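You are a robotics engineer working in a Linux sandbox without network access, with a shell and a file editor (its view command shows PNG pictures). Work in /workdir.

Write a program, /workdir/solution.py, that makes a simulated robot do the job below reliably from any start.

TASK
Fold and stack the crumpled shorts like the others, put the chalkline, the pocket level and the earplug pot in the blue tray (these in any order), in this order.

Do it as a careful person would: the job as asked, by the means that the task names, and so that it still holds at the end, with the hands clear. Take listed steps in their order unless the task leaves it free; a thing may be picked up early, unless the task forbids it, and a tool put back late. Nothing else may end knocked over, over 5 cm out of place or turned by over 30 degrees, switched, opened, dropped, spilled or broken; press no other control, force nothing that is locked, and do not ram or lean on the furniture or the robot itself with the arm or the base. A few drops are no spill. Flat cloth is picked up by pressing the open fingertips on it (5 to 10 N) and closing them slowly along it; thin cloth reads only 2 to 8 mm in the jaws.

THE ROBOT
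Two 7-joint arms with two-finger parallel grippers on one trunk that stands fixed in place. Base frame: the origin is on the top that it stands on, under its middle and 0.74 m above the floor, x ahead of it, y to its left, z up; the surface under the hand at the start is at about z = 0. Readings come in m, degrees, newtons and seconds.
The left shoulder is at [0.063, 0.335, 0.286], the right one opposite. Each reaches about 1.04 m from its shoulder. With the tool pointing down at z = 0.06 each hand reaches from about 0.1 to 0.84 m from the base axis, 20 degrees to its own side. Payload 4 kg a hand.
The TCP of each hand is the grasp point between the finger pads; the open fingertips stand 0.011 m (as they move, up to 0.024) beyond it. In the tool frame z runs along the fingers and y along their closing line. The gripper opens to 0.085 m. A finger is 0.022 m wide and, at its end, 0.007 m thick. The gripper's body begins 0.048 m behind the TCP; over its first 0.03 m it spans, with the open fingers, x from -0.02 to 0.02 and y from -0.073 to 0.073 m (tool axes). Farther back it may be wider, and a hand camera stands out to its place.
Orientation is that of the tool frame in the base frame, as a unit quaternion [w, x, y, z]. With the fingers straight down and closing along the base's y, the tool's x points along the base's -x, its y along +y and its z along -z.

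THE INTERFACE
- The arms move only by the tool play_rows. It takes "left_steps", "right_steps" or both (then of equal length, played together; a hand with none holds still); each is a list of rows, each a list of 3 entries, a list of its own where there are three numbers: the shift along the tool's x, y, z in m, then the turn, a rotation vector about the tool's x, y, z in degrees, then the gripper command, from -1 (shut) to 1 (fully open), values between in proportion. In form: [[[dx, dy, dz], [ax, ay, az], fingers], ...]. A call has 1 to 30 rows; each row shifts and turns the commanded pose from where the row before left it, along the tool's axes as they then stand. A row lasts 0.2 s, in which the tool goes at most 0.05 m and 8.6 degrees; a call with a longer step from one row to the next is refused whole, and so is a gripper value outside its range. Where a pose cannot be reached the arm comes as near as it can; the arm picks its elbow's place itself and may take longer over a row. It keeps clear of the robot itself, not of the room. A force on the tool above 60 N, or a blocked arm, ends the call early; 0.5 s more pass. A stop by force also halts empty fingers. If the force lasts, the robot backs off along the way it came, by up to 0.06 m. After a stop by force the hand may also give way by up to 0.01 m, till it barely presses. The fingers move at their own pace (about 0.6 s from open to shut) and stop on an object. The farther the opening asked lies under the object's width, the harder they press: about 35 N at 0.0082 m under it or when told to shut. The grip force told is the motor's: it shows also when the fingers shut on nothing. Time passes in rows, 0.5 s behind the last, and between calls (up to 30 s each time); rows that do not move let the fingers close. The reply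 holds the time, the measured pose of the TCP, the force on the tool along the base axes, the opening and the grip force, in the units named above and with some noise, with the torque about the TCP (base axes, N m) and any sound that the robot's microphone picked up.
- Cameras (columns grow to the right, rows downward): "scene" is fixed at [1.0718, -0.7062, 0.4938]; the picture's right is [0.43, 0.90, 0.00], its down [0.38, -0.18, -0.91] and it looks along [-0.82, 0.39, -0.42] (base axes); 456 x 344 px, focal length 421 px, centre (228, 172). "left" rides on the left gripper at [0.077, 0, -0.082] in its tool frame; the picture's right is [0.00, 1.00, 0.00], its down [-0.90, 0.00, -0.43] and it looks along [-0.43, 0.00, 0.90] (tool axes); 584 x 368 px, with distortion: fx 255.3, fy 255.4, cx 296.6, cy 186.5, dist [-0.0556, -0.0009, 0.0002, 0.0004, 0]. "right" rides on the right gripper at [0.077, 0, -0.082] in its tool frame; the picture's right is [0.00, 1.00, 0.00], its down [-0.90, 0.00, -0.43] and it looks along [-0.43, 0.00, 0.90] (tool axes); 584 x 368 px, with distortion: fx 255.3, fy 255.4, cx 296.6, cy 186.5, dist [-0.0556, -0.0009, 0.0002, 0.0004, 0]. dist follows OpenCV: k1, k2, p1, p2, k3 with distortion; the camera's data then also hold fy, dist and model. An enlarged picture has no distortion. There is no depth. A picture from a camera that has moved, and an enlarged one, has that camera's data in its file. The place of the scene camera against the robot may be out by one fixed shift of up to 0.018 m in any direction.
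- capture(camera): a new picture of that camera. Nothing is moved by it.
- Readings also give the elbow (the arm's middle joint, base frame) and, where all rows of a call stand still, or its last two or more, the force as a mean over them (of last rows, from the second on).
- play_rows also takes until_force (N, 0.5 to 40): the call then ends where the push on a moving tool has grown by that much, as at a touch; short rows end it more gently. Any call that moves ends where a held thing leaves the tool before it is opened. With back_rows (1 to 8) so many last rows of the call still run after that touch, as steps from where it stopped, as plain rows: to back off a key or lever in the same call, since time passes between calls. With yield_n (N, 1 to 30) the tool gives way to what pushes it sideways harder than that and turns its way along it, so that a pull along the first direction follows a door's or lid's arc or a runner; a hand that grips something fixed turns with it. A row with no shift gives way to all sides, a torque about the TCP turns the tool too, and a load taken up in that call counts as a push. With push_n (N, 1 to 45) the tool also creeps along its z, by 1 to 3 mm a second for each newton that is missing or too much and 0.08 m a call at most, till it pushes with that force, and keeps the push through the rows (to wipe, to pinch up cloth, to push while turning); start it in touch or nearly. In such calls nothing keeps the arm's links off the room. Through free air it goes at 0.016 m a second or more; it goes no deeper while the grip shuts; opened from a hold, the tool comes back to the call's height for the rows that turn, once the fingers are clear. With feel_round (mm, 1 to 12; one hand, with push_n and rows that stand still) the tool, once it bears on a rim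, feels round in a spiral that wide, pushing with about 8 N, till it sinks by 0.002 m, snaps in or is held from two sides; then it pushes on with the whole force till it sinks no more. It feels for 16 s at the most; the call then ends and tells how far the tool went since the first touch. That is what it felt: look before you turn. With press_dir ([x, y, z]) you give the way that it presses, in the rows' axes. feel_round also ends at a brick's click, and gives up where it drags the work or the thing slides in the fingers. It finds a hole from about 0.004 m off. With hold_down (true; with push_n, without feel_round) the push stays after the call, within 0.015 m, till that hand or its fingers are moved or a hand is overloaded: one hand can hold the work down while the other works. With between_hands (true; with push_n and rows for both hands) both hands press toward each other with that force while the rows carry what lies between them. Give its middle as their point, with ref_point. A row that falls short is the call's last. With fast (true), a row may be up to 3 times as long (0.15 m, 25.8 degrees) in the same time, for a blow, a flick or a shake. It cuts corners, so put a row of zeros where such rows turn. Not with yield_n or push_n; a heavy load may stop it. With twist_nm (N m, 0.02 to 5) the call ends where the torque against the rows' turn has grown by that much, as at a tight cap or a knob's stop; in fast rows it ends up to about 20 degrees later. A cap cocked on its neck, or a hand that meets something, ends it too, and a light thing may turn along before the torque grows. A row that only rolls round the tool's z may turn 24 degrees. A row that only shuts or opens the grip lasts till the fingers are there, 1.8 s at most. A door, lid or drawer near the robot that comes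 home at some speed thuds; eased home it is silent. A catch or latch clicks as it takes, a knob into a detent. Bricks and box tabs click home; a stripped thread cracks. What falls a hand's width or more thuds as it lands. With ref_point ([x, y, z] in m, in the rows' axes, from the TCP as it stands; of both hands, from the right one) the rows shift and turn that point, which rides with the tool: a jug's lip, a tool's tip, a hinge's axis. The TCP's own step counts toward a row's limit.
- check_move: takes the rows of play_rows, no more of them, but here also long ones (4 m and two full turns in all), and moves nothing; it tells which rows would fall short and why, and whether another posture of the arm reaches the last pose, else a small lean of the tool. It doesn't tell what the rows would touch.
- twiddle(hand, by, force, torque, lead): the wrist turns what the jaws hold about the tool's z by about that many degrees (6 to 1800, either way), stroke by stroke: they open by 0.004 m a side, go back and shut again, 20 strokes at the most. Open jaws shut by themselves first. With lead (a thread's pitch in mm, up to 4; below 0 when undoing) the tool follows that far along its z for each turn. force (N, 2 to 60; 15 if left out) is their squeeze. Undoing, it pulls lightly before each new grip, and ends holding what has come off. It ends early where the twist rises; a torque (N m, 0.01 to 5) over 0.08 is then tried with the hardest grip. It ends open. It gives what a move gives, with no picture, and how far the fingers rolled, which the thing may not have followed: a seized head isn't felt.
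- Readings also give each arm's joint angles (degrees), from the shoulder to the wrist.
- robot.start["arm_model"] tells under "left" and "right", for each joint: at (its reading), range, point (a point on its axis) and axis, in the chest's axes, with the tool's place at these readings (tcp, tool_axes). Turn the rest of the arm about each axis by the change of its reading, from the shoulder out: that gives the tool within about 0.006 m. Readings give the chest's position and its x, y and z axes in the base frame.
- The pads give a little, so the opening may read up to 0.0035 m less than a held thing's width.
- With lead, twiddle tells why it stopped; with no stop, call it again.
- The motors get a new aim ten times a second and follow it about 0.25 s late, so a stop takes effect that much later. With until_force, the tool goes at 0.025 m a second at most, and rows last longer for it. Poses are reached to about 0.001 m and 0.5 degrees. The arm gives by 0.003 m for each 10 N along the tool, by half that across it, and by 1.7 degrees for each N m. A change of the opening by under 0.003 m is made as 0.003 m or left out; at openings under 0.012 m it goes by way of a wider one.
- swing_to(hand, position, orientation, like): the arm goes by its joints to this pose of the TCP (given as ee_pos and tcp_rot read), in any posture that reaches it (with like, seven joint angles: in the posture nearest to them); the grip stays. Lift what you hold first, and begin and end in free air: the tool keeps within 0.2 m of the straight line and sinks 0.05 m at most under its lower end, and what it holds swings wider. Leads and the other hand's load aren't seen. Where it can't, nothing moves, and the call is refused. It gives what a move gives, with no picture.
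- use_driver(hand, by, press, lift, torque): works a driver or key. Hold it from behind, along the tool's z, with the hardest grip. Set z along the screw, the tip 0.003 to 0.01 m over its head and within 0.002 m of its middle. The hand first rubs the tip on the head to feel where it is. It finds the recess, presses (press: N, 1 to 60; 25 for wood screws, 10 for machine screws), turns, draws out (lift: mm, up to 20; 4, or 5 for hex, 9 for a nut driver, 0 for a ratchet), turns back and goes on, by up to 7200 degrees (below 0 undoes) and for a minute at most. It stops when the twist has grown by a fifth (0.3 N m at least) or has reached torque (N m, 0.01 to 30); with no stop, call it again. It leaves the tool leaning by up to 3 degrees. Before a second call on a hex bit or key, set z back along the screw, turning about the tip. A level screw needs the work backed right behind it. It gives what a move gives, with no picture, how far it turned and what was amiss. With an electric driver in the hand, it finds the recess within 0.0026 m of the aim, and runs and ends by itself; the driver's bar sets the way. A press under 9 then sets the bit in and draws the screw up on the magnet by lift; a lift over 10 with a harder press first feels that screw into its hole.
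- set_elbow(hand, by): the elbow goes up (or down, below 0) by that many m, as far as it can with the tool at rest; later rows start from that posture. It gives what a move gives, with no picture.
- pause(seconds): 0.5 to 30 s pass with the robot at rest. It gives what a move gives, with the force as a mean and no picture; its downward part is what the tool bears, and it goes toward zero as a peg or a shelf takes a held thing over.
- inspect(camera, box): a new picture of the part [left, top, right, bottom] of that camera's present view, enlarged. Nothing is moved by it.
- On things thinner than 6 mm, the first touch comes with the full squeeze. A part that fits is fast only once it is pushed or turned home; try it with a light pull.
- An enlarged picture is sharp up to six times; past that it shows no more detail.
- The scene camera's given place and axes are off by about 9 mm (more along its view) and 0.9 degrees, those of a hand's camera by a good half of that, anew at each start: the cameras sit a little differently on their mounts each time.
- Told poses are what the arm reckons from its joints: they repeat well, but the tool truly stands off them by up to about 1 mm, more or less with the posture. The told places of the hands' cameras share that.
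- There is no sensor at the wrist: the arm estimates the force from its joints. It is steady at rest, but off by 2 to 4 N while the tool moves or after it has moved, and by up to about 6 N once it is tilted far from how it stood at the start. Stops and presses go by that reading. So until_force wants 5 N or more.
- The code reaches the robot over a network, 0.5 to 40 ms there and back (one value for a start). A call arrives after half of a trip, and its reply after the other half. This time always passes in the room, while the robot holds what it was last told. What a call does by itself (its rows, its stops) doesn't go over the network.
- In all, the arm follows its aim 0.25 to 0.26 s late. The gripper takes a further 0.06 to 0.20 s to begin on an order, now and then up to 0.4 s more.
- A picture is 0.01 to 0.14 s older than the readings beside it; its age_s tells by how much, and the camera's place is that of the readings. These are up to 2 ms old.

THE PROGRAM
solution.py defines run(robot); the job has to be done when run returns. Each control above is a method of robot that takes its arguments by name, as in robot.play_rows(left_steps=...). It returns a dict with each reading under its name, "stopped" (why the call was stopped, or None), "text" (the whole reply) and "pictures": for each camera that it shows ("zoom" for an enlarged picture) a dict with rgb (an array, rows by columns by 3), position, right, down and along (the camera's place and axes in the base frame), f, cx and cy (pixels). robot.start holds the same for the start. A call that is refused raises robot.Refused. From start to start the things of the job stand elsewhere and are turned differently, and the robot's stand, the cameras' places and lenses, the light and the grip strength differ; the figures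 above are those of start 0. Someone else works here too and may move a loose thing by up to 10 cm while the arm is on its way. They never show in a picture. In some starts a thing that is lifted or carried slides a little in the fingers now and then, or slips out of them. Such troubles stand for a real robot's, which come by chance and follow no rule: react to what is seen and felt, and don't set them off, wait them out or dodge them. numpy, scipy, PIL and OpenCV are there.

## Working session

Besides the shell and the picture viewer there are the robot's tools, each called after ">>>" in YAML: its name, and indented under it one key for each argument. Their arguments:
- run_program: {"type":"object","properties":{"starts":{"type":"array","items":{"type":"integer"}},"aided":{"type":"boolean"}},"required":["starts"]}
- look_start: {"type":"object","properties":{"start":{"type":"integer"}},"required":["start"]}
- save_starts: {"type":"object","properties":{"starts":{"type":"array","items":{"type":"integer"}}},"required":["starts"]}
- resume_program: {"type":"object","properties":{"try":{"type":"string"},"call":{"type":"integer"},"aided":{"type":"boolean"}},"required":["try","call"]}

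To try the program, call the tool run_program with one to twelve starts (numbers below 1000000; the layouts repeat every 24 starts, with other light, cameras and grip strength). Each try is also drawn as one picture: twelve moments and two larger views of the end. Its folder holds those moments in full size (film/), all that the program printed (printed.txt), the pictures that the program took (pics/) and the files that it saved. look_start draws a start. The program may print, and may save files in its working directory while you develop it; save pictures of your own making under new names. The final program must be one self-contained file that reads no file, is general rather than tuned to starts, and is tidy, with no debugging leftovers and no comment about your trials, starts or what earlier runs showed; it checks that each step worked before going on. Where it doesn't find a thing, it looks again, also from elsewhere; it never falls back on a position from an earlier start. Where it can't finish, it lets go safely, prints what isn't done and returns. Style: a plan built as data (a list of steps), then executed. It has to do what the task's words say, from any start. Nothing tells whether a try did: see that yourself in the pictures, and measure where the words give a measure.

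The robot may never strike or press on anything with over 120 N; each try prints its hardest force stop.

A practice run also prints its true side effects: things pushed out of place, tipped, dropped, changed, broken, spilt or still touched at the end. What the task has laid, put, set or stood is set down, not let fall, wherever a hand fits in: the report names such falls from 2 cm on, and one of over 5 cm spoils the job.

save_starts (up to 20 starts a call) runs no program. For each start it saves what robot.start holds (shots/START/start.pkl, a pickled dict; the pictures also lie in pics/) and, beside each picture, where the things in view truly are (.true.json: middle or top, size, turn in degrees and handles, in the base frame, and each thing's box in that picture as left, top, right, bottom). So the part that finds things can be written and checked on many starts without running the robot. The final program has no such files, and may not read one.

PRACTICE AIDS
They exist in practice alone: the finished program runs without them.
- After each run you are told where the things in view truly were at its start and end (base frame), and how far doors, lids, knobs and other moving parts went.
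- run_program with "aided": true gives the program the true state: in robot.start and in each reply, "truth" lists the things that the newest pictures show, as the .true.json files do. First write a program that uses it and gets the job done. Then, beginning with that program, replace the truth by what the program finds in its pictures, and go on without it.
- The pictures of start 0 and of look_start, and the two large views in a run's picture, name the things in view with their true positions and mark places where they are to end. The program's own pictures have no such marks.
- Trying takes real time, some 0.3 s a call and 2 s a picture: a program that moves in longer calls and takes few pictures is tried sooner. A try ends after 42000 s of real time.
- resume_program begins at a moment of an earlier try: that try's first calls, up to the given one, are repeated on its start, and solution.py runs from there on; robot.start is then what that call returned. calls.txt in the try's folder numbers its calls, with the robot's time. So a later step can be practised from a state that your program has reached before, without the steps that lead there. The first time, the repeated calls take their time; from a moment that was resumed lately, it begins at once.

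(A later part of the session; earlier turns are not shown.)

View /workdir/v/a.png

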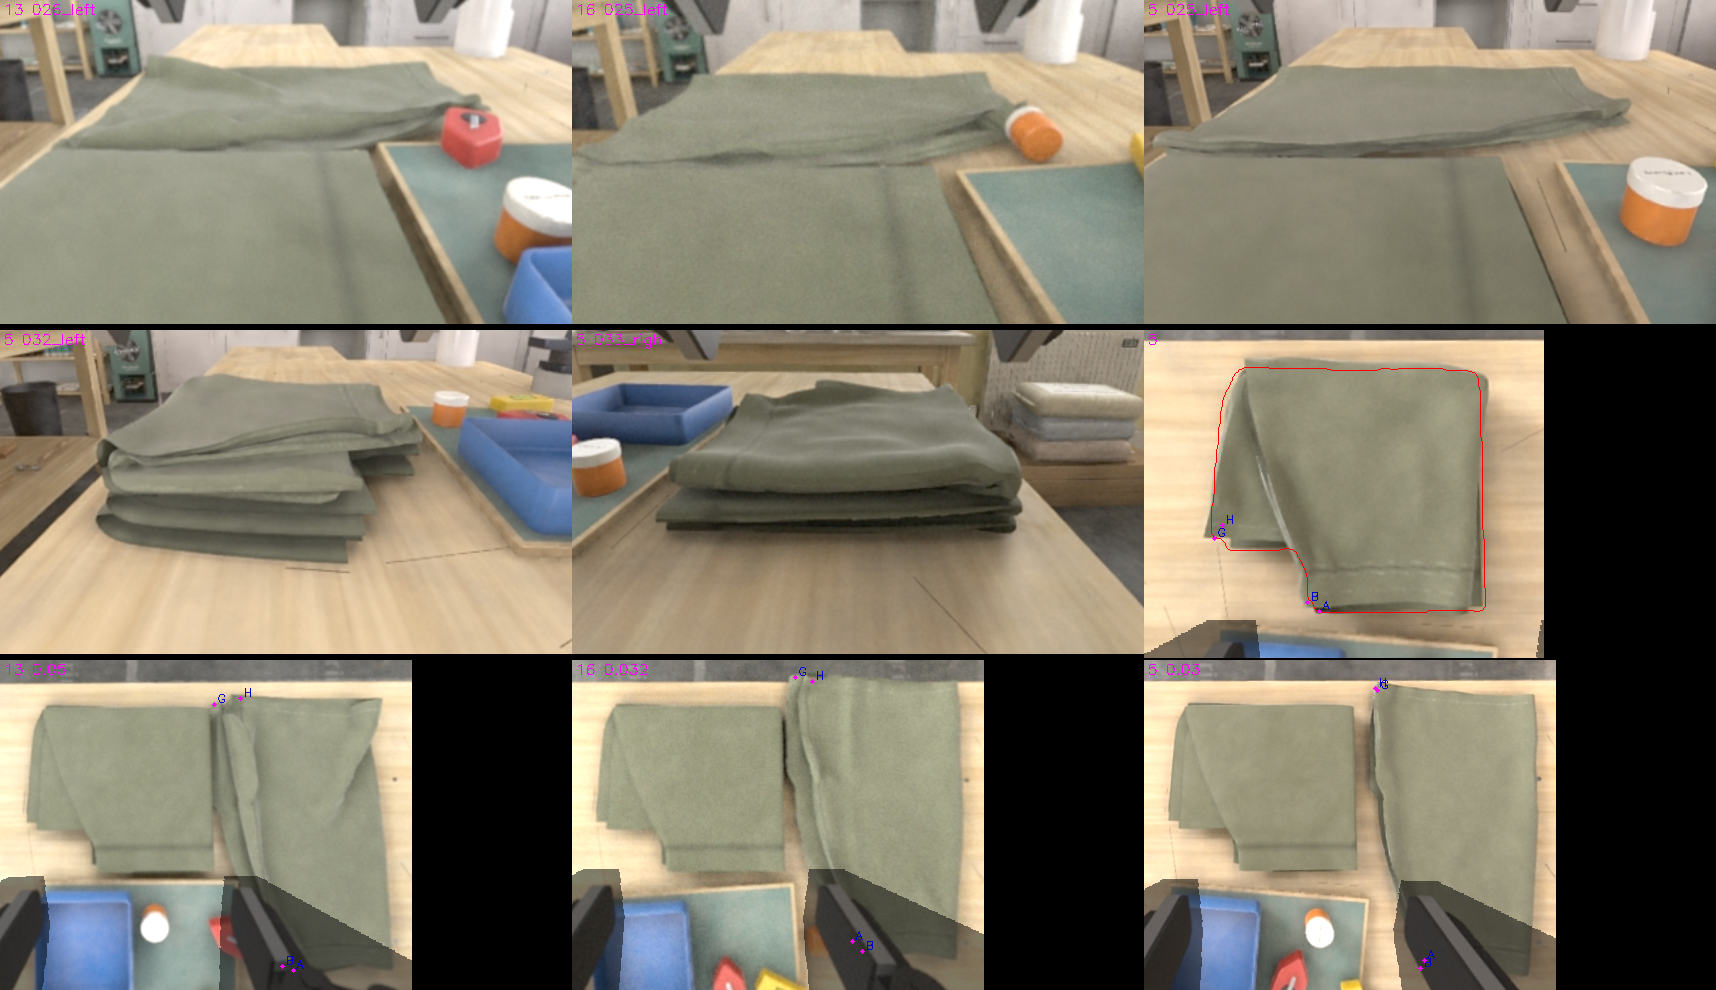

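```bash
cd /workdir && wc -l src/*.py && cat src/a_geometry.py src/b_camera.py src/c_map.py
```

```text
   83 src/a_geometry.py
  100 src/b_camera.py
   57 src/c_map.py
  150 src/d_cloth.py
  175 src/e_arms.py
  115 src/f_job.py
  262 src/g_fold.py
  177 src/h_things.py
   68 src/i_plan.py
 1187 total
"""Folds the crumpled shorts onto the pile, then puts three small things in the blue tray.

Lengths are in m and angles in degrees, in the base frame: x ahead, y to the left, z up from the table.
"""
from collections import namedtuple
from contextlib import suppress

import cv2
import numpy as np
from scipy import ndimage as ndi
from scipy.spatial.transform import Rotation as Rot, Slerp

HANDS = ('left', 'right')
SHOULDER = {'left': np.array([0.063, 0.335, 0.286]), 'right': np.array([0.063, -0.335, 0.286])}
CAMERA = np.array([0.077, 0.0, -0.082])     # a hand's camera, in the tool's axes
CAMERA_TILT = 25.5
WIDE_OPEN = 0.085
HOVER = 0.2                                 # height of the fingertips for a last look, and for swings

# The shorts, laid flat.
WAIST = 0.37
BAND = 0.04                                 # from the waist's edge to the waistband's seam
LENGTH = 0.46
HEM = 0.255                                 # width of a leg
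FLARE = 0.10                                # how much farther out a hem's corner lies than the waist's
SIDE = float(np.hypot(LENGTH, FLARE))
CROSS_FOLD = 0.26                           # from the waist's edge
FOLDED_THICKNESS = 0.016


class Trouble(Exception):
    """A step did not work; it may be tried again."""


class Unfolded(Trouble):
    """The shorts do not lie as the earlier steps should have left them."""


# ---------------------------------------------------------------- geometry

def unit(v):
    v = np.asarray(v, float)
    return v / (np.linalg.norm(v) + 1e-12)


def dist(a, b):
    return float(np.linalg.norm(np.asarray(a, float) - b))


def azimuth(v):
    return float(np.degrees(np.arctan2(v[1], v[0])))


def heading(angle):
    return np.array([np.cos(np.radians(angle)), np.sin(np.radians(angle))])


def left_of(v):
    return np.array([-v[1], v[0]])


def wrap(angle, span=360):
    return (angle + span / 2) % span - span / 2


def at(xy, z):
    return np.array([xy[0], xy[1], z], float)


def mix(a, b, share):
    return np.asarray(a, float) * (1 - share) + np.asarray(b, float) * share


def fit_line(points, way):
    """A point on the line through most of the points, and its direction, turned to run with way."""
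    line = cv2.fitLine(np.asarray(points, 'f4') * 1000, cv2.DIST_HUBER, 1.5, 0.01, 0.001).ravel().astype(float)
    return line[2:] / 1000, line[:2] * np.sign(line[:2] @ way)


def box_distances(points, centre, way, half_length, half_width):
    """The distances of points from a rectangle that lies along way; below zero inside it."""
    local = np.abs((points - centre) @ np.array([way, left_of(way)]).T) - [half_length, half_width]
    return np.linalg.norm(np.maximum(local, 0), axis=1) + np.minimum(local.max(1), 0)


# ---------------------------------------------------------------- pictures

# Corners of one open finger, in the tool's axes.
FINGER = np.array([(x * side, y, z) for side in (1, -1) for x, y, z in
                   [(0.012, 0.041, 0.012), (0.012, 0.051, 0.012), (0.014, 0.062, -0.02), (0.021, 0.075, -0.04),
                    (0.021, 0.030, -0.045), (0.021, 0.075, -0.065), (0.021, 0.020, -0.065)]])


class Picture:
    """A picture with its camera's place; mount is the correction of that place."""

    def __init__(self, data, mount=np.zeros(6)):
        self.rgb = np.ascontiguousarray(data['rgb'])
        self.K = np.array([[data['f'], 0, data['cx']], [0, data.get('fy', data['f']), data['cy']], [0, 0, 1.0]])
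        self.lens = np.array(data.get('dist', np.zeros(5)), float)
        self.told = (np.array(data['position'], float),
                     np.array([data['right'], data['down'], data['along']], float).T)
        self.eye, self.axes = self.placed(mount)
        self.logs = np.log(cv2.GaussianBlur(self.rgb.astype('f4'), (0, 0), 0.9) + 2)
        self.wood = self.table_colour()

    def placed(self, mount):
        eye, axes = self.told
        return eye + axes @ mount[3:], axes @ Rot.from_rotvec(mount[:3]).as_matrix()

    def pixels(self, points):
        """Columns and rows of base-frame points; far outside the picture for those behind the camera."""
        p = (np.asarray(points, float) - self.eye) @ self.axes
        u, v = (p[..., i] / np.maximum(p[..., 2], 1e-3) for i in (0, 1))
        r2 = u * u + v * v
        k1, k2, p1, p2 = self.lens[:4]
        s = 1 + k1 * r2 + k2 * r2 * r2
        col = (u * s + 2 * p1 * u * v + p2 * (r2 + 2 * u * u)) * self.K[0, 0] + self.K[0, 2]
        row = (v * s + 2 * p2 * u * v + p1 * (r2 + 2 * v * v)) * self.K[1, 1] + self.K[1, 2]
        return np.where(r2 > 3, -999, col), np.where(r2 > 3, -999, row)

    def table_colour(self):
        """The colour of the wood, to which other colours are referred."""
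        red, green, blue = np.moveaxis(self.logs, -1, 0)
        warm = (red - blue > 0.2) & (red - green < 0.5) & (green - blue < 0.8) & (self.rgb.max(-1) < 250)
        warm &= green >= np.percentile(green[warm], 50) if warm.any() else False
        return np.median(self.logs[warm], 0) if warm.any() else self.logs.mean((0, 1))

    def unhidden(self):
        """1 where the hand's own open fingers don't hide the view."""
        mask = np.ones(self.rgb.shape[:2], 'u1')
        eye, axes = self.told
        tool = axes @ Rot.from_euler('zx', (-90, CAMERA_TILT), degrees=True).as_matrix()
        for side in (1, -1):
            p = ((FINGER * [1, side, 1] - CAMERA) @ tool.T + eye - self.eye) @ self.axes
            hull = cv2.convexHull((p / p[:, 2:] @ self.K.T)[:, :2].astype('i4'))
            cv2.fillConvexPoly(mask, hull, 0)
        return cv2.erode(mask, np.ones((9, 9), 'u1'), borderValue=0)

    def rays(self, pixels):
        """Unit rays through pixels, in the camera's own axes."""
        uv = cv2.undistortPoints(np.asarray(pixels, float).reshape(-1, 1, 2), self.K, self.lens)[:, 0]
        rays = np.c_[uv, np.ones(len(uv))]
        return rays / np.linalg.norm(rays, axis=1, keepdims=True)


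def fit_mount(pictures):
    """How a hand camera sits off its told place (turn, shift), from features seen in several of its pictures."""
    sift = cv2.SIFT_create(1500, contrastThreshold=0.02)
    features = []
    for picture in pictures:
        grey = cv2.cvtColor(picture.rgb, cv2.COLOR_RGB2GRAY)
        keys, marks = sift.detectAndCompute(cv2.createCLAHE(2.0, (4, 4)).apply(grey), None)
        features.append((np.array([k.pt for k in keys]), marks))
    pairs = []
    for i, (where_i, marks_i) in enumerate(features):
        for j, (where_j, marks_j) in enumerate(features[:i]):
            found = [(a.queryIdx, a.trainIdx) for a, b in cv2.BFMatcher().knnMatch(marks_i, marks_j, k=2)
                     if a.distance < 0.78 * b.distance and dist(where_i[a.queryIdx], where_j[a.trainIdx]) > 4]
            if len(found) > 4 and dist(pictures[i].eye, pictures[j].eye) > 0.08:
                a, b = np.array(found).T
                pairs.append((i, j, pictures[i].rays(where_i[a]), pictures[j].rays(where_j[b])))

    def misses(mount):
        places = [picture.placed(mount) for picture in pictures]
        out = []
        for i, j, rays_i, rays_j in pairs:
            base = unit(places[j][0] - places[i][0])
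            a, b = rays_i @ places[i][1].T, rays_j @ places[j][1].T
            across_a, across_b = np.cross(base, a), np.cross(base, b)
            spread = np.sqrt((across_a ** 2).sum(1) + (across_b ** 2).sum(1) + 1e-4)
            out.append((across_a * b).sum(1) / spread * pictures[i].K[0, 0])
        return np.concatenate(out)

    mount = np.zeros(6)
    usual = np.array([0.008] * 3 + [0.005] * 3)
    for scale in np.geomspace(4, 0.4, 25) if pairs else []:
        now = misses(mount)
        slopes = np.stack([(misses(mount + 0.01 * step) - now) / 0.01 for step in np.diag(usual)], 1)
        weights = 1 / (scale * (1 + (now / scale) ** 2)) ** 2
        weighted = slopes.T * weights
        mount -= usual * np.linalg.solve(weighted @ slopes + np.eye(6), weighted @ now + mount / usual)
    return mount


class Map:
    """A picture laid on the level plane at height z; rows run along x and columns along y."""

    def __init__(self, picture, z, low, high, step=0.002):
        self.picture, self.low, self.step, self.z = picture, np.asarray(low, float), step, z
        x, y = np.meshgrid(*(np.arange(a, b, step) for a, b in zip(low, high)), indexing='ij')
        self.xy = np.stack([x, y], -1)
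        col, row = (a.astype('f4') for a in picture.pixels(np.stack([x, y, np.full_like(x, z)], -1)))
        self.seen = cv2.remap(picture.unhidden(), col, row, cv2.INTER_NEAREST) > 0
        logs = np.log(cv2.remap(picture.rgb, col, row, cv2.INTER_LINEAR) + 2.0)
        self.light = logs.mean(-1)
        logs = cv2.remap(picture.logs - picture.wood, col, row, cv2.INTER_LINEAR)
        self.red, self.blue, self.bright = logs[..., 0] - logs[..., 1], logs[..., 2] - logs[..., 1], logs[..., 1]

    def sample(self, layer, points):
        cells = (np.asarray(points, float) - self.low) / self.step
        return ndi.map_coordinates(layer.astype('f4'), np.moveaxis(cells, -1, 0), order=1)

    def inside(self, polygon, margin=0.0):
        cells = np.round((np.asarray(polygon) - self.low) / self.step)[:, ::-1].astype('i4')
        mask = cv2.fillPoly(np.zeros(self.seen.shape, 'u1'), [cells], 1)
        return cv2.distanceTransform(1 - mask, cv2.DIST_L2, 5) * self.step <= margin

    def wood(self):
        return self.seen & (np.abs(self.red) < 0.085) & (np.abs(self.blue) < 0.16) & (self.bright > -0.9)

    def cloth(self):
        blue = ndi.gaussian_filter(self.blue, 0.005 / self.step)        # evens out the sheen on folds
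        return self.seen & (self.red < -0.085) & (self.red + blue < -0.01) & (blue < 0.17)

    def orange(self):
        return (self.red > 0.24) & (self.blue < -0.22)

    def white(self):
        return (np.abs(self.red + 0.1) < 0.1) & (np.abs(self.blue - 0.22) < 0.13) & (self.bright > -0.45)

    def cut_off(self, patch):
        """The length over which a patch borders on what is not seen."""
        return (ndi.binary_dilation(patch, iterations=2) & ~self.seen).sum() * self.step / 2

    def patches(self, mask, least_area):
        """The connected patches of a mask, filled, the largest first."""
        labels, _ = ndi.label(ndi.binary_opening(mask, iterations=2))
        areas = np.bincount(labels.ravel())[1:] * self.step ** 2
        return [ndi.binary_fill_holes(labels == 1 + i) for i in np.argsort(-areas) if areas[i] >= least_area]

    def outline(self, patch):
        """Points 2 mm apart round a patch, counterclockwise."""
        cells = max(cv2.findContours(patch.astype('u1'), cv2.RETR_EXTERNAL, cv2.CHAIN_APPROX_NONE)[0], key=len)
        points = ndi.gaussian_filter1d(self.low + cells[:, 0, ::-1] * self.step, 1.0, axis=0, mode='wrap')
        if cv2.contourArea(points.astype('f4'), True) < 0:
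            points = points[::-1]
        loop = np.vstack([points, points[:1]])
        run = np.r_[0, np.cumsum(np.linalg.norm(np.diff(loop, axis=0), axis=1))]
        return np.stack([np.interp(np.arange(0, run[-1], 0.002), run, c) for c in loop.T], 1)
```

```bash
cd /workdir && cat src/d_cloth.py src/e_arms.py
```

```text
# ---------------------------------------------------------------- what the pictures show

Corner = namedtuple('Corner', 'tip inward angle index')
Pile = namedtuple('Pile', 'corner away outline')    # where its two folds meet; the way from waist to fold
Item = namedtuple('Item', 'centre way outline')
SEAM = 0.03                                         # the least darkening that counts as a seam


class Shape:
    """A piece of cloth as one picture shows it."""

    def __init__(self, view, patch):
        self.view, self.outline = view, view.outline(patch)
        self.area = patch.sum() * view.step ** 2
        self.middle = (self.outline.min(0) + self.outline.max(0)) / 2
        self.radius = float(np.linalg.norm(self.outline - self.middle, axis=1).max())
        self.whole = view.cut_off(patch) < 0.03

    def corners(self, arm=14, widest=140):
        """The convex corners; arm is the number of outline points to either side that make one."""
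        def towards(far, near):
            way = np.roll(self.outline, -far, 0) - np.roll(self.outline, -near, 0)
            return np.degrees(np.arctan2(way[:, 1], way[:, 0]))

        blunt = (towards(-arm, 0) - towards(arm, 0)) % 360
        angle = (towards(-arm, -2) - towards(arm, 2)) % 360
        inward = towards(arm, 2) + angle / 2
        sharpest = (blunt == ndi.minimum_filter1d(blunt, 2 * arm + 1, mode='wrap')) & (blunt < widest)
        return [Corner(self.outline[i], heading(inward[i]), angle[i], i) for i in np.flatnonzero(sharpest)]

    def corner_near(self, point, within, arm=14):
        near = [c for c in self.corners(arm) if dist(c.tip, point) < within]
        return min(near, key=lambda c: dist(c.tip, point) + c.angle * 4e-4, default=None)

    def between(self, first, second):
        """The outline counterclockwise from one corner to another."""
        return np.roll(self.outline, -first.index, 0)[:(second.index - first.index) % len(self.outline) + 1]

    def waist(self, sharp):
        """The two corners of the waistband, the left one first, if all of it lies free; sharp is a finer map."""
        found = []
        for first in self.corners():
            for second in self.corners():
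                edge, span = self.between(first, second), dist(first.tip, second.tip)
                if WAIST - 0.04 < span < WAIST + 0.025 and len(edge) * 0.002 < 1.13 * span:
                    found.append((seam_along(sharp, edge), first, second))
        seam, first, second = max(found, key=lambda f: f[0], default=(0, None, None))
        if seam < SEAM:
            return None
        way = azimuth(second.tip - first.tip)
        ends = first._replace(inward=heading(way + 48)), second._replace(inward=heading(way + 132))
        return sorted(ends, key=lambda c: -c.tip[1])


def seam_along(view, edge):
    """How plainly the waistband's dark seam runs alongside a stretch of an outline."""
    edge = ndi.gaussian_filter1d(edge, 4, axis=0, mode='nearest')
    along = edge[12:] - edge[:-12]
    inward = along[:, ::-1] * [-1, 1] / np.linalg.norm(along, axis=1, keepdims=True)
    depths = np.arange(BAND - 0.016, BAND + 0.012, 0.001)
    light = view.sample(view.light, edge[6:-6, None] + inward[:, None] * depths[:, None])
    light = ndi.uniform_filter1d(light, 13, axis=0)
    return float(np.median((np.minimum(light[:, :-8], light[:, 8:]) - light[:, 4:-4]).max(1)))


def as_pile(shape):
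    """The shape as a pile of folded shorts, or None if it lacks the two straight, square folds."""
    for corner in shape.corners(40, 105):
        if corner.inward @ heading(135) > 0.9:
            run = np.roll(shape.outline, -corner.index, 0)
            cross, centre = run[8:115], run[-115:-8]
            (p, across), (q, away) = fit_line(cross, [0, 1]), fit_line(centre, [1, 0])
            bent = np.abs(np.r_[(cross - p) @ left_of(across), (centre - q) @ left_of(away)])
            if np.percentile(bent, 85) < 0.004 and abs(across @ away) < 0.1:
                meeting = q + away * ((p - q) @ left_of(across)) / (away @ left_of(across))
                return Pile(meeting, unit(away - left_of(across)), shape.outline)
    return None


def table_edge(view):
    """How far ahead the table ends."""
    top = ndi.binary_opening(view.wood() | view.cloth(), np.ones((15, 15)))
    ends = [np.flatnonzero(column)[-1] for column in top.T if column.any()]
    return float(view.low[0] + np.median(ends) * view.step)


class Kind(namedtuple('Kind', 'name length width height')):
    """One of the small things, with its size as it lies."""

    def colours(self, view):
        if self.name == 'chalkline':
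            return (view.red > 0.5) & (view.blue > -0.12)
        if self.name == 'pocket level':
            return (view.blue < -0.42) & (view.red < 0.2)
        white = ndi.binary_opening(view.white(), iterations=round(0.002 / view.step))
        return ndi.binary_closing(view.orange() | white, iterations=round(0.006 / view.step))

    def find(self, view):
        """The patch of this thing's colours that is most nearly of its size, or None."""
        found = []
        for patch in view.patches(self.colours(view) & view.seen, 0.4 * self.length * self.width):
            outline = view.outline(patch)
            centre, sides, turn = cv2.minAreaRect((outline * 1000).astype('f4'))
            misfit = abs(np.log(max(sides) / 1000 / self.length)) + abs(np.log(min(sides) / 1000 / self.width))
            lit = self is not POT or (view.orange() | (view.bright > 0))[patch].mean() > 0.4
            if misfit < 0.75 and lit and view.cut_off(patch) < 0.01:
                found.append((misfit, Item(np.array(centre) / 1000, self.way(view, patch), outline)))
        return min(found, key=lambda f: f[0], default=(0, None))[1]

    def way(self, view, patch):
        """The direction in which the thing lies; None for a pot that stands."""
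        if self.length > self.width:
            return np.linalg.eigh(np.cov(view.xy[patch].T))[1][:, 1]
        body = view.orange() & patch
        if body.sum() < 0.5 * patch.sum():
            return None
        return heading(cv2.minAreaRect((view.xy[body] * 1000).astype('f4'))[2])


CHALKLINE = Kind('chalkline', 0.082, 0.050, 0.028)
LEVEL = Kind('pocket level', 0.090, 0.032, 0.020)
POT = Kind('earplug pot', 0.042, 0.042, 0.040)
KINDS = (CHALKLINE, LEVEL, POT)
TRAY_RIM, TRAY_FLOOR, TRAY_WALL = 0.049, 0.013, 0.005


class Tray(namedtuple('Tray', 'centre way half')):
    """The tray; half holds half its inner length and width."""

    @classmethod
    def find(cls, view):
        blue = ndi.binary_opening(view.seen & (view.blue > 0.42) & (view.red < -0.24))
        for patch in view.patches(ndi.binary_dilation(blue, iterations=12), 0.025):
            centre, sides, turn = cv2.minAreaRect((view.xy[blue & patch] * 1000).astype('f4'))
            half = np.array(sorted(sides, reverse=True)) / 2000 - TRAY_WALL
            if view.cut_off(blue & patch) < 0.02:
                return cls(np.array(centre) / 1000, heading(turn + 90 * (sides[1] > sides[0])), half)
        return None

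    def point(self, along, across):
        return self.centre + self.way * along + left_of(self.way) * across

    def walls(self, out=0.0):
        ends = [self.point(*((self.half + out) * signs)) for signs in ((1, 1), (-1, 1), (-1, -1), (1, -1), (1, 1))]
        return np.concatenate([np.linspace(a, b, 40) for a, b in zip(ends, ends[1:])])

    def holds(self, item):
        return bool(box_distances(item.outline, self.centre, self.way, *self.half).max() < TRAY_WALL + 0.002)


# ---------------------------------------------------------------- the arms

Pose = namedtuple('Pose', 'tcp axes yaw')           # yaw: the direction in which the camera stands out
UPPER_ARM, FOREARM, WRIST = 0.421, 0.314, 0.31


def tool_axes(yaw, lean=(0, 0)):
    """The tool's axes with the fingers down, then leaned so that they point toward +x and +y by these angles."""
    tilt = Rot.from_rotvec([lean[1], -lean[0], 0], degrees=True)
    return (tilt * Rot.from_euler('z', yaw, degrees=True)).as_matrix() @ np.diag([1.0, -1.0, -1.0])


def fingertip(opening):
    """How far the fingertips stand beyond the TCP."""
    return float(np.interp(opening, [0.025, 0.04, 0.06, 0.085], [0.024, 0.0228, 0.019, 0.011]))


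def outward(hand, point):
    return azimuth(np.asarray(point[:2]) - SHOULDER[hand][:2])


def reaches(hand, pose):
    wrist = pose.tcp - WRIST * pose.axes[:, 2] - SHOULDER[hand]
    span = np.linalg.norm(wrist)
    if not 0.285 < span < 0.712:
        return False
    along = (UPPER_ARM ** 2 - FOREARM ** 2 + span ** 2) / (2 * span)
    up = unit([0, 0, 1] - wrist * wrist[2] / span ** 2)
    elbow = along * wrist / span + np.sqrt(UPPER_ARM ** 2 - along ** 2) * up
    return unit(wrist - elbow) @ pose.axes[:, 2] > np.cos(np.radians(104))


def pose_at(tip, yaw, lean=(0, 0), opening=0.0, back=0.0):
    """The pose with the fingertips at tip, or so far back from it along the fingers."""
    axes = tool_axes(yaw, lean)
    return Pose(np.asarray(tip, float) - (fingertip(opening) + back) * axes[:, 2], axes, yaw)


def reach_to(hand, tip, yaw, lean=(0, 0), way=None, opening=0.0, back=0.0):
    """Like pose_at, but leaned further (along way, else outward) only as far as it must be."""
    way = heading(outward(hand, tip)) if way is None else way
    for more in sorted(range(-60, 100), key=abs):
        pose = pose_at(tip, yaw, lean + way * more, opening, back)
        if reaches(hand, pose):
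            return pose
    raise Trouble(f'the {hand} hand cannot reach {np.round(tip, 2)}')


def yaws_across(hand, point, closing):
    """The yaws within the wrist's range at which the fingers close along the direction closing."""
    out = outward(hand, point)
    return [out + turn for turn in (wrap(closing + side - out) for side in (90, -90)) if abs(turn) < 155]


class Arms:
    def __init__(self, robot):
        self.robot, self.readings = robot, robot.start
        self.opening = dict.fromkeys(HANDS, WIDE_OPEN)
        self.yaw = dict.fromkeys(HANDS, 0.0)
        self.mount = {hand: np.zeros(6) for hand in HANDS}

    def call(self, control, **arguments):
        reply = getattr(self.robot, control)(**arguments)
        if 'left_ee_pos' in reply:
            self.readings = reply
        return reply

    def pose(self, hand):
        w, x, y, z = self.readings[hand + '_tcp_rot']
        return Pose(np.array(self.readings[hand + '_ee_pos'], float), Rot.from_quat([x, y, z, w]).as_matrix(),
                    self.yaw[hand])

    def tip(self, hand):
        pose = self.pose(hand)
        return pose.tcp + fingertip(self.width(hand)) * pose.axes[:, 2]

    def width(self, hand):
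        return self.readings[hand + '_width']

    def row(self, hand, shift=(0.0, 0.0, 0.0), turn=(0.0, 0.0, 0.0)):
        return [list(map(float, shift)), list(map(float, turn)), 2 * float(self.opening[hand]) / WIDE_OPEN - 1]

    def play(self, rows, **options):
        """Plays the rows of each hand. True if they ended at a touch that was asked for."""
        for first in range(0, len(next(iter(rows.values()))), 30):
            steps = {hand + '_steps': rows[hand][first:first + 30] for hand in rows}
            stopped = self.call('play_rows', **steps, **options)['stopped']
            if stopped and 'until_force' in options and 'force' in stopped:
                return True
            if stopped:
                raise Trouble(stopped)
        return False

    def move(self, paths, speed=0.22, **options):
        """Takes each hand through its list of poses, all hands in step. True if it ended at a touch."""
        paths = {hand: [self.pose(hand), *poses] for hand, poses in paths.items()}
        places = {hand: np.array([p.tcp for p in poses]) for hand, poses in paths.items()}
        turns = {hand: Rot.from_matrix([p.axes for p in poses]) for hand, poses in paths.items()}
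        needs = [np.linalg.norm(np.diff(p, axis=0), axis=1) / (0.2 * speed) for p in places.values()]
        needs += [np.degrees((r[:-1].inv() * r[1:]).magnitude()) / 8.2 for r in turns.values()]
        knots = np.r_[0, np.cumsum(np.max(needs, 0) + 1e-4)]
        times = np.linspace(0, knots[-1], int(np.ceil(knots[-1])) + 1)
        rows = {}
        for hand in paths:
            place = np.stack([np.interp(times, knots, c) for c in places[hand].T], 1)
            turn = Slerp(knots, turns[hand])(times)
            back = turn[:-1].inv()
            steps = zip(back.apply(np.diff(place, axis=0)), (back * turn[1:]).as_rotvec(degrees=True))
            rows[hand] = [self.row(hand, *step) for step in steps]
            self.yaw[hand] = paths[hand][-1].yaw
        touched = self.play(rows, **options)
        for hand in paths:
            if not touched and dist(self.pose(hand).tcp, places[hand][-1]) > 0.025:
                raise Trouble(f'the {hand} arm fell short')
        return touched

    def route(self, hand, stops):
        """Poses that take the fingertips from where they are through the stops, each a (point, yaw)."""
        stops = [(self.tip(hand), self.yaw[hand]), *stops]
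        return [reach_to(hand, mix(a, b, share), float(mix(yaw_a, yaw_b, share)))
                for (a, yaw_a), (b, yaw_b) in zip(stops, stops[1:]) for share in (0.25, 0.5, 0.75, 1)]

    def shifted(self, hand, by):
        pose = self.pose(hand)
        return pose._replace(tcp=pose.tcp + by)

    def fingers(self, hands, opening, rows=2):
        self.opening.update(dict.fromkeys(hands, opening))
        self.play({hand: [self.row(hand)] * rows for hand in hands})

    def withdraw(self, hands, height=HOVER):
        """Draws empty hands back along their fingers and up to a height, and opens them."""
        paths = {}
        for hand in hands:
            back = self.shifted(hand, [0, 0, 0.03] - 0.04 * self.pose(hand).axes[:, 2])
            tip = back.tcp + 0.024 * back.axes[:, 2]
            paths[hand] = [back, reach_to(hand, at(tip, max(height, tip[2])), back.yaw)]
        self.move(paths)
        self.fingers(hands, WIDE_OPEN)

    def swing(self, hand, pose):
        """Goes through free air to a pose, with the elbow up and the joints well within their ranges."""
        side = 1 if hand == 'right' else -1
        out = outward(hand, pose.tcp - WRIST * pose.axes[:, 2])
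        x, y, z, w = Rot.from_matrix(pose.axes).as_quat().tolist()
        like = [side * out, 30, 0, 80, 0, 70, side * float(np.clip(wrap(pose.yaw - out), -170, 170))]
        reply = self.call('swing_to', hand=hand, position=pose.tcp.tolist(), orientation=[w, x, y, z], like=like)
        self.yaw[hand] = pose.yaw
        if reply['stopped']:
            raise Trouble(reply['stopped'])

    def picture(self, hand):
        return Picture(self.call('capture', camera=hand)['pictures'][hand], self.mount[hand])

    def enlarged(self, hand, picture, points):
        """The part of the hand's present view, which the picture shows, that holds the points."""
        pixels, size = np.stack(picture.pixels(points), 1), picture.rgb.shape[1::-1]
        box = np.r_[np.maximum(pixels.min(0) - 6, 0), np.minimum(pixels.max(0) + 6, size)].astype(int).tolist()
        return Picture(self.call('inspect', camera=hand, box=box)['pictures']['zoom'], self.mount[hand])

    def look(self, hand, place, height, yaws=(0, 40, -40, 80, -80, 130, -130), tilts=(10, 0, 22)):
        """A picture from above a place; tilt is the angle by which the camera looks back toward its hand."""
        for yaw in yaws:
            for tilt in tilts:
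                axes = tool_axes(yaw, heading(yaw) * (CAMERA_TILT - tilt))
                pose = Pose(at(place, height) - axes @ CAMERA, axes, yaw)
                if reaches(hand, pose) and abs(wrap(yaw - outward(hand, place))) < 150:
                    try:
                        self.swing(hand, pose)
                    except self.robot.Refused:
                        continue
                    return self.picture(hand)
        raise Trouble(f'the {hand} camera cannot get over {np.round(place, 2)}')
```

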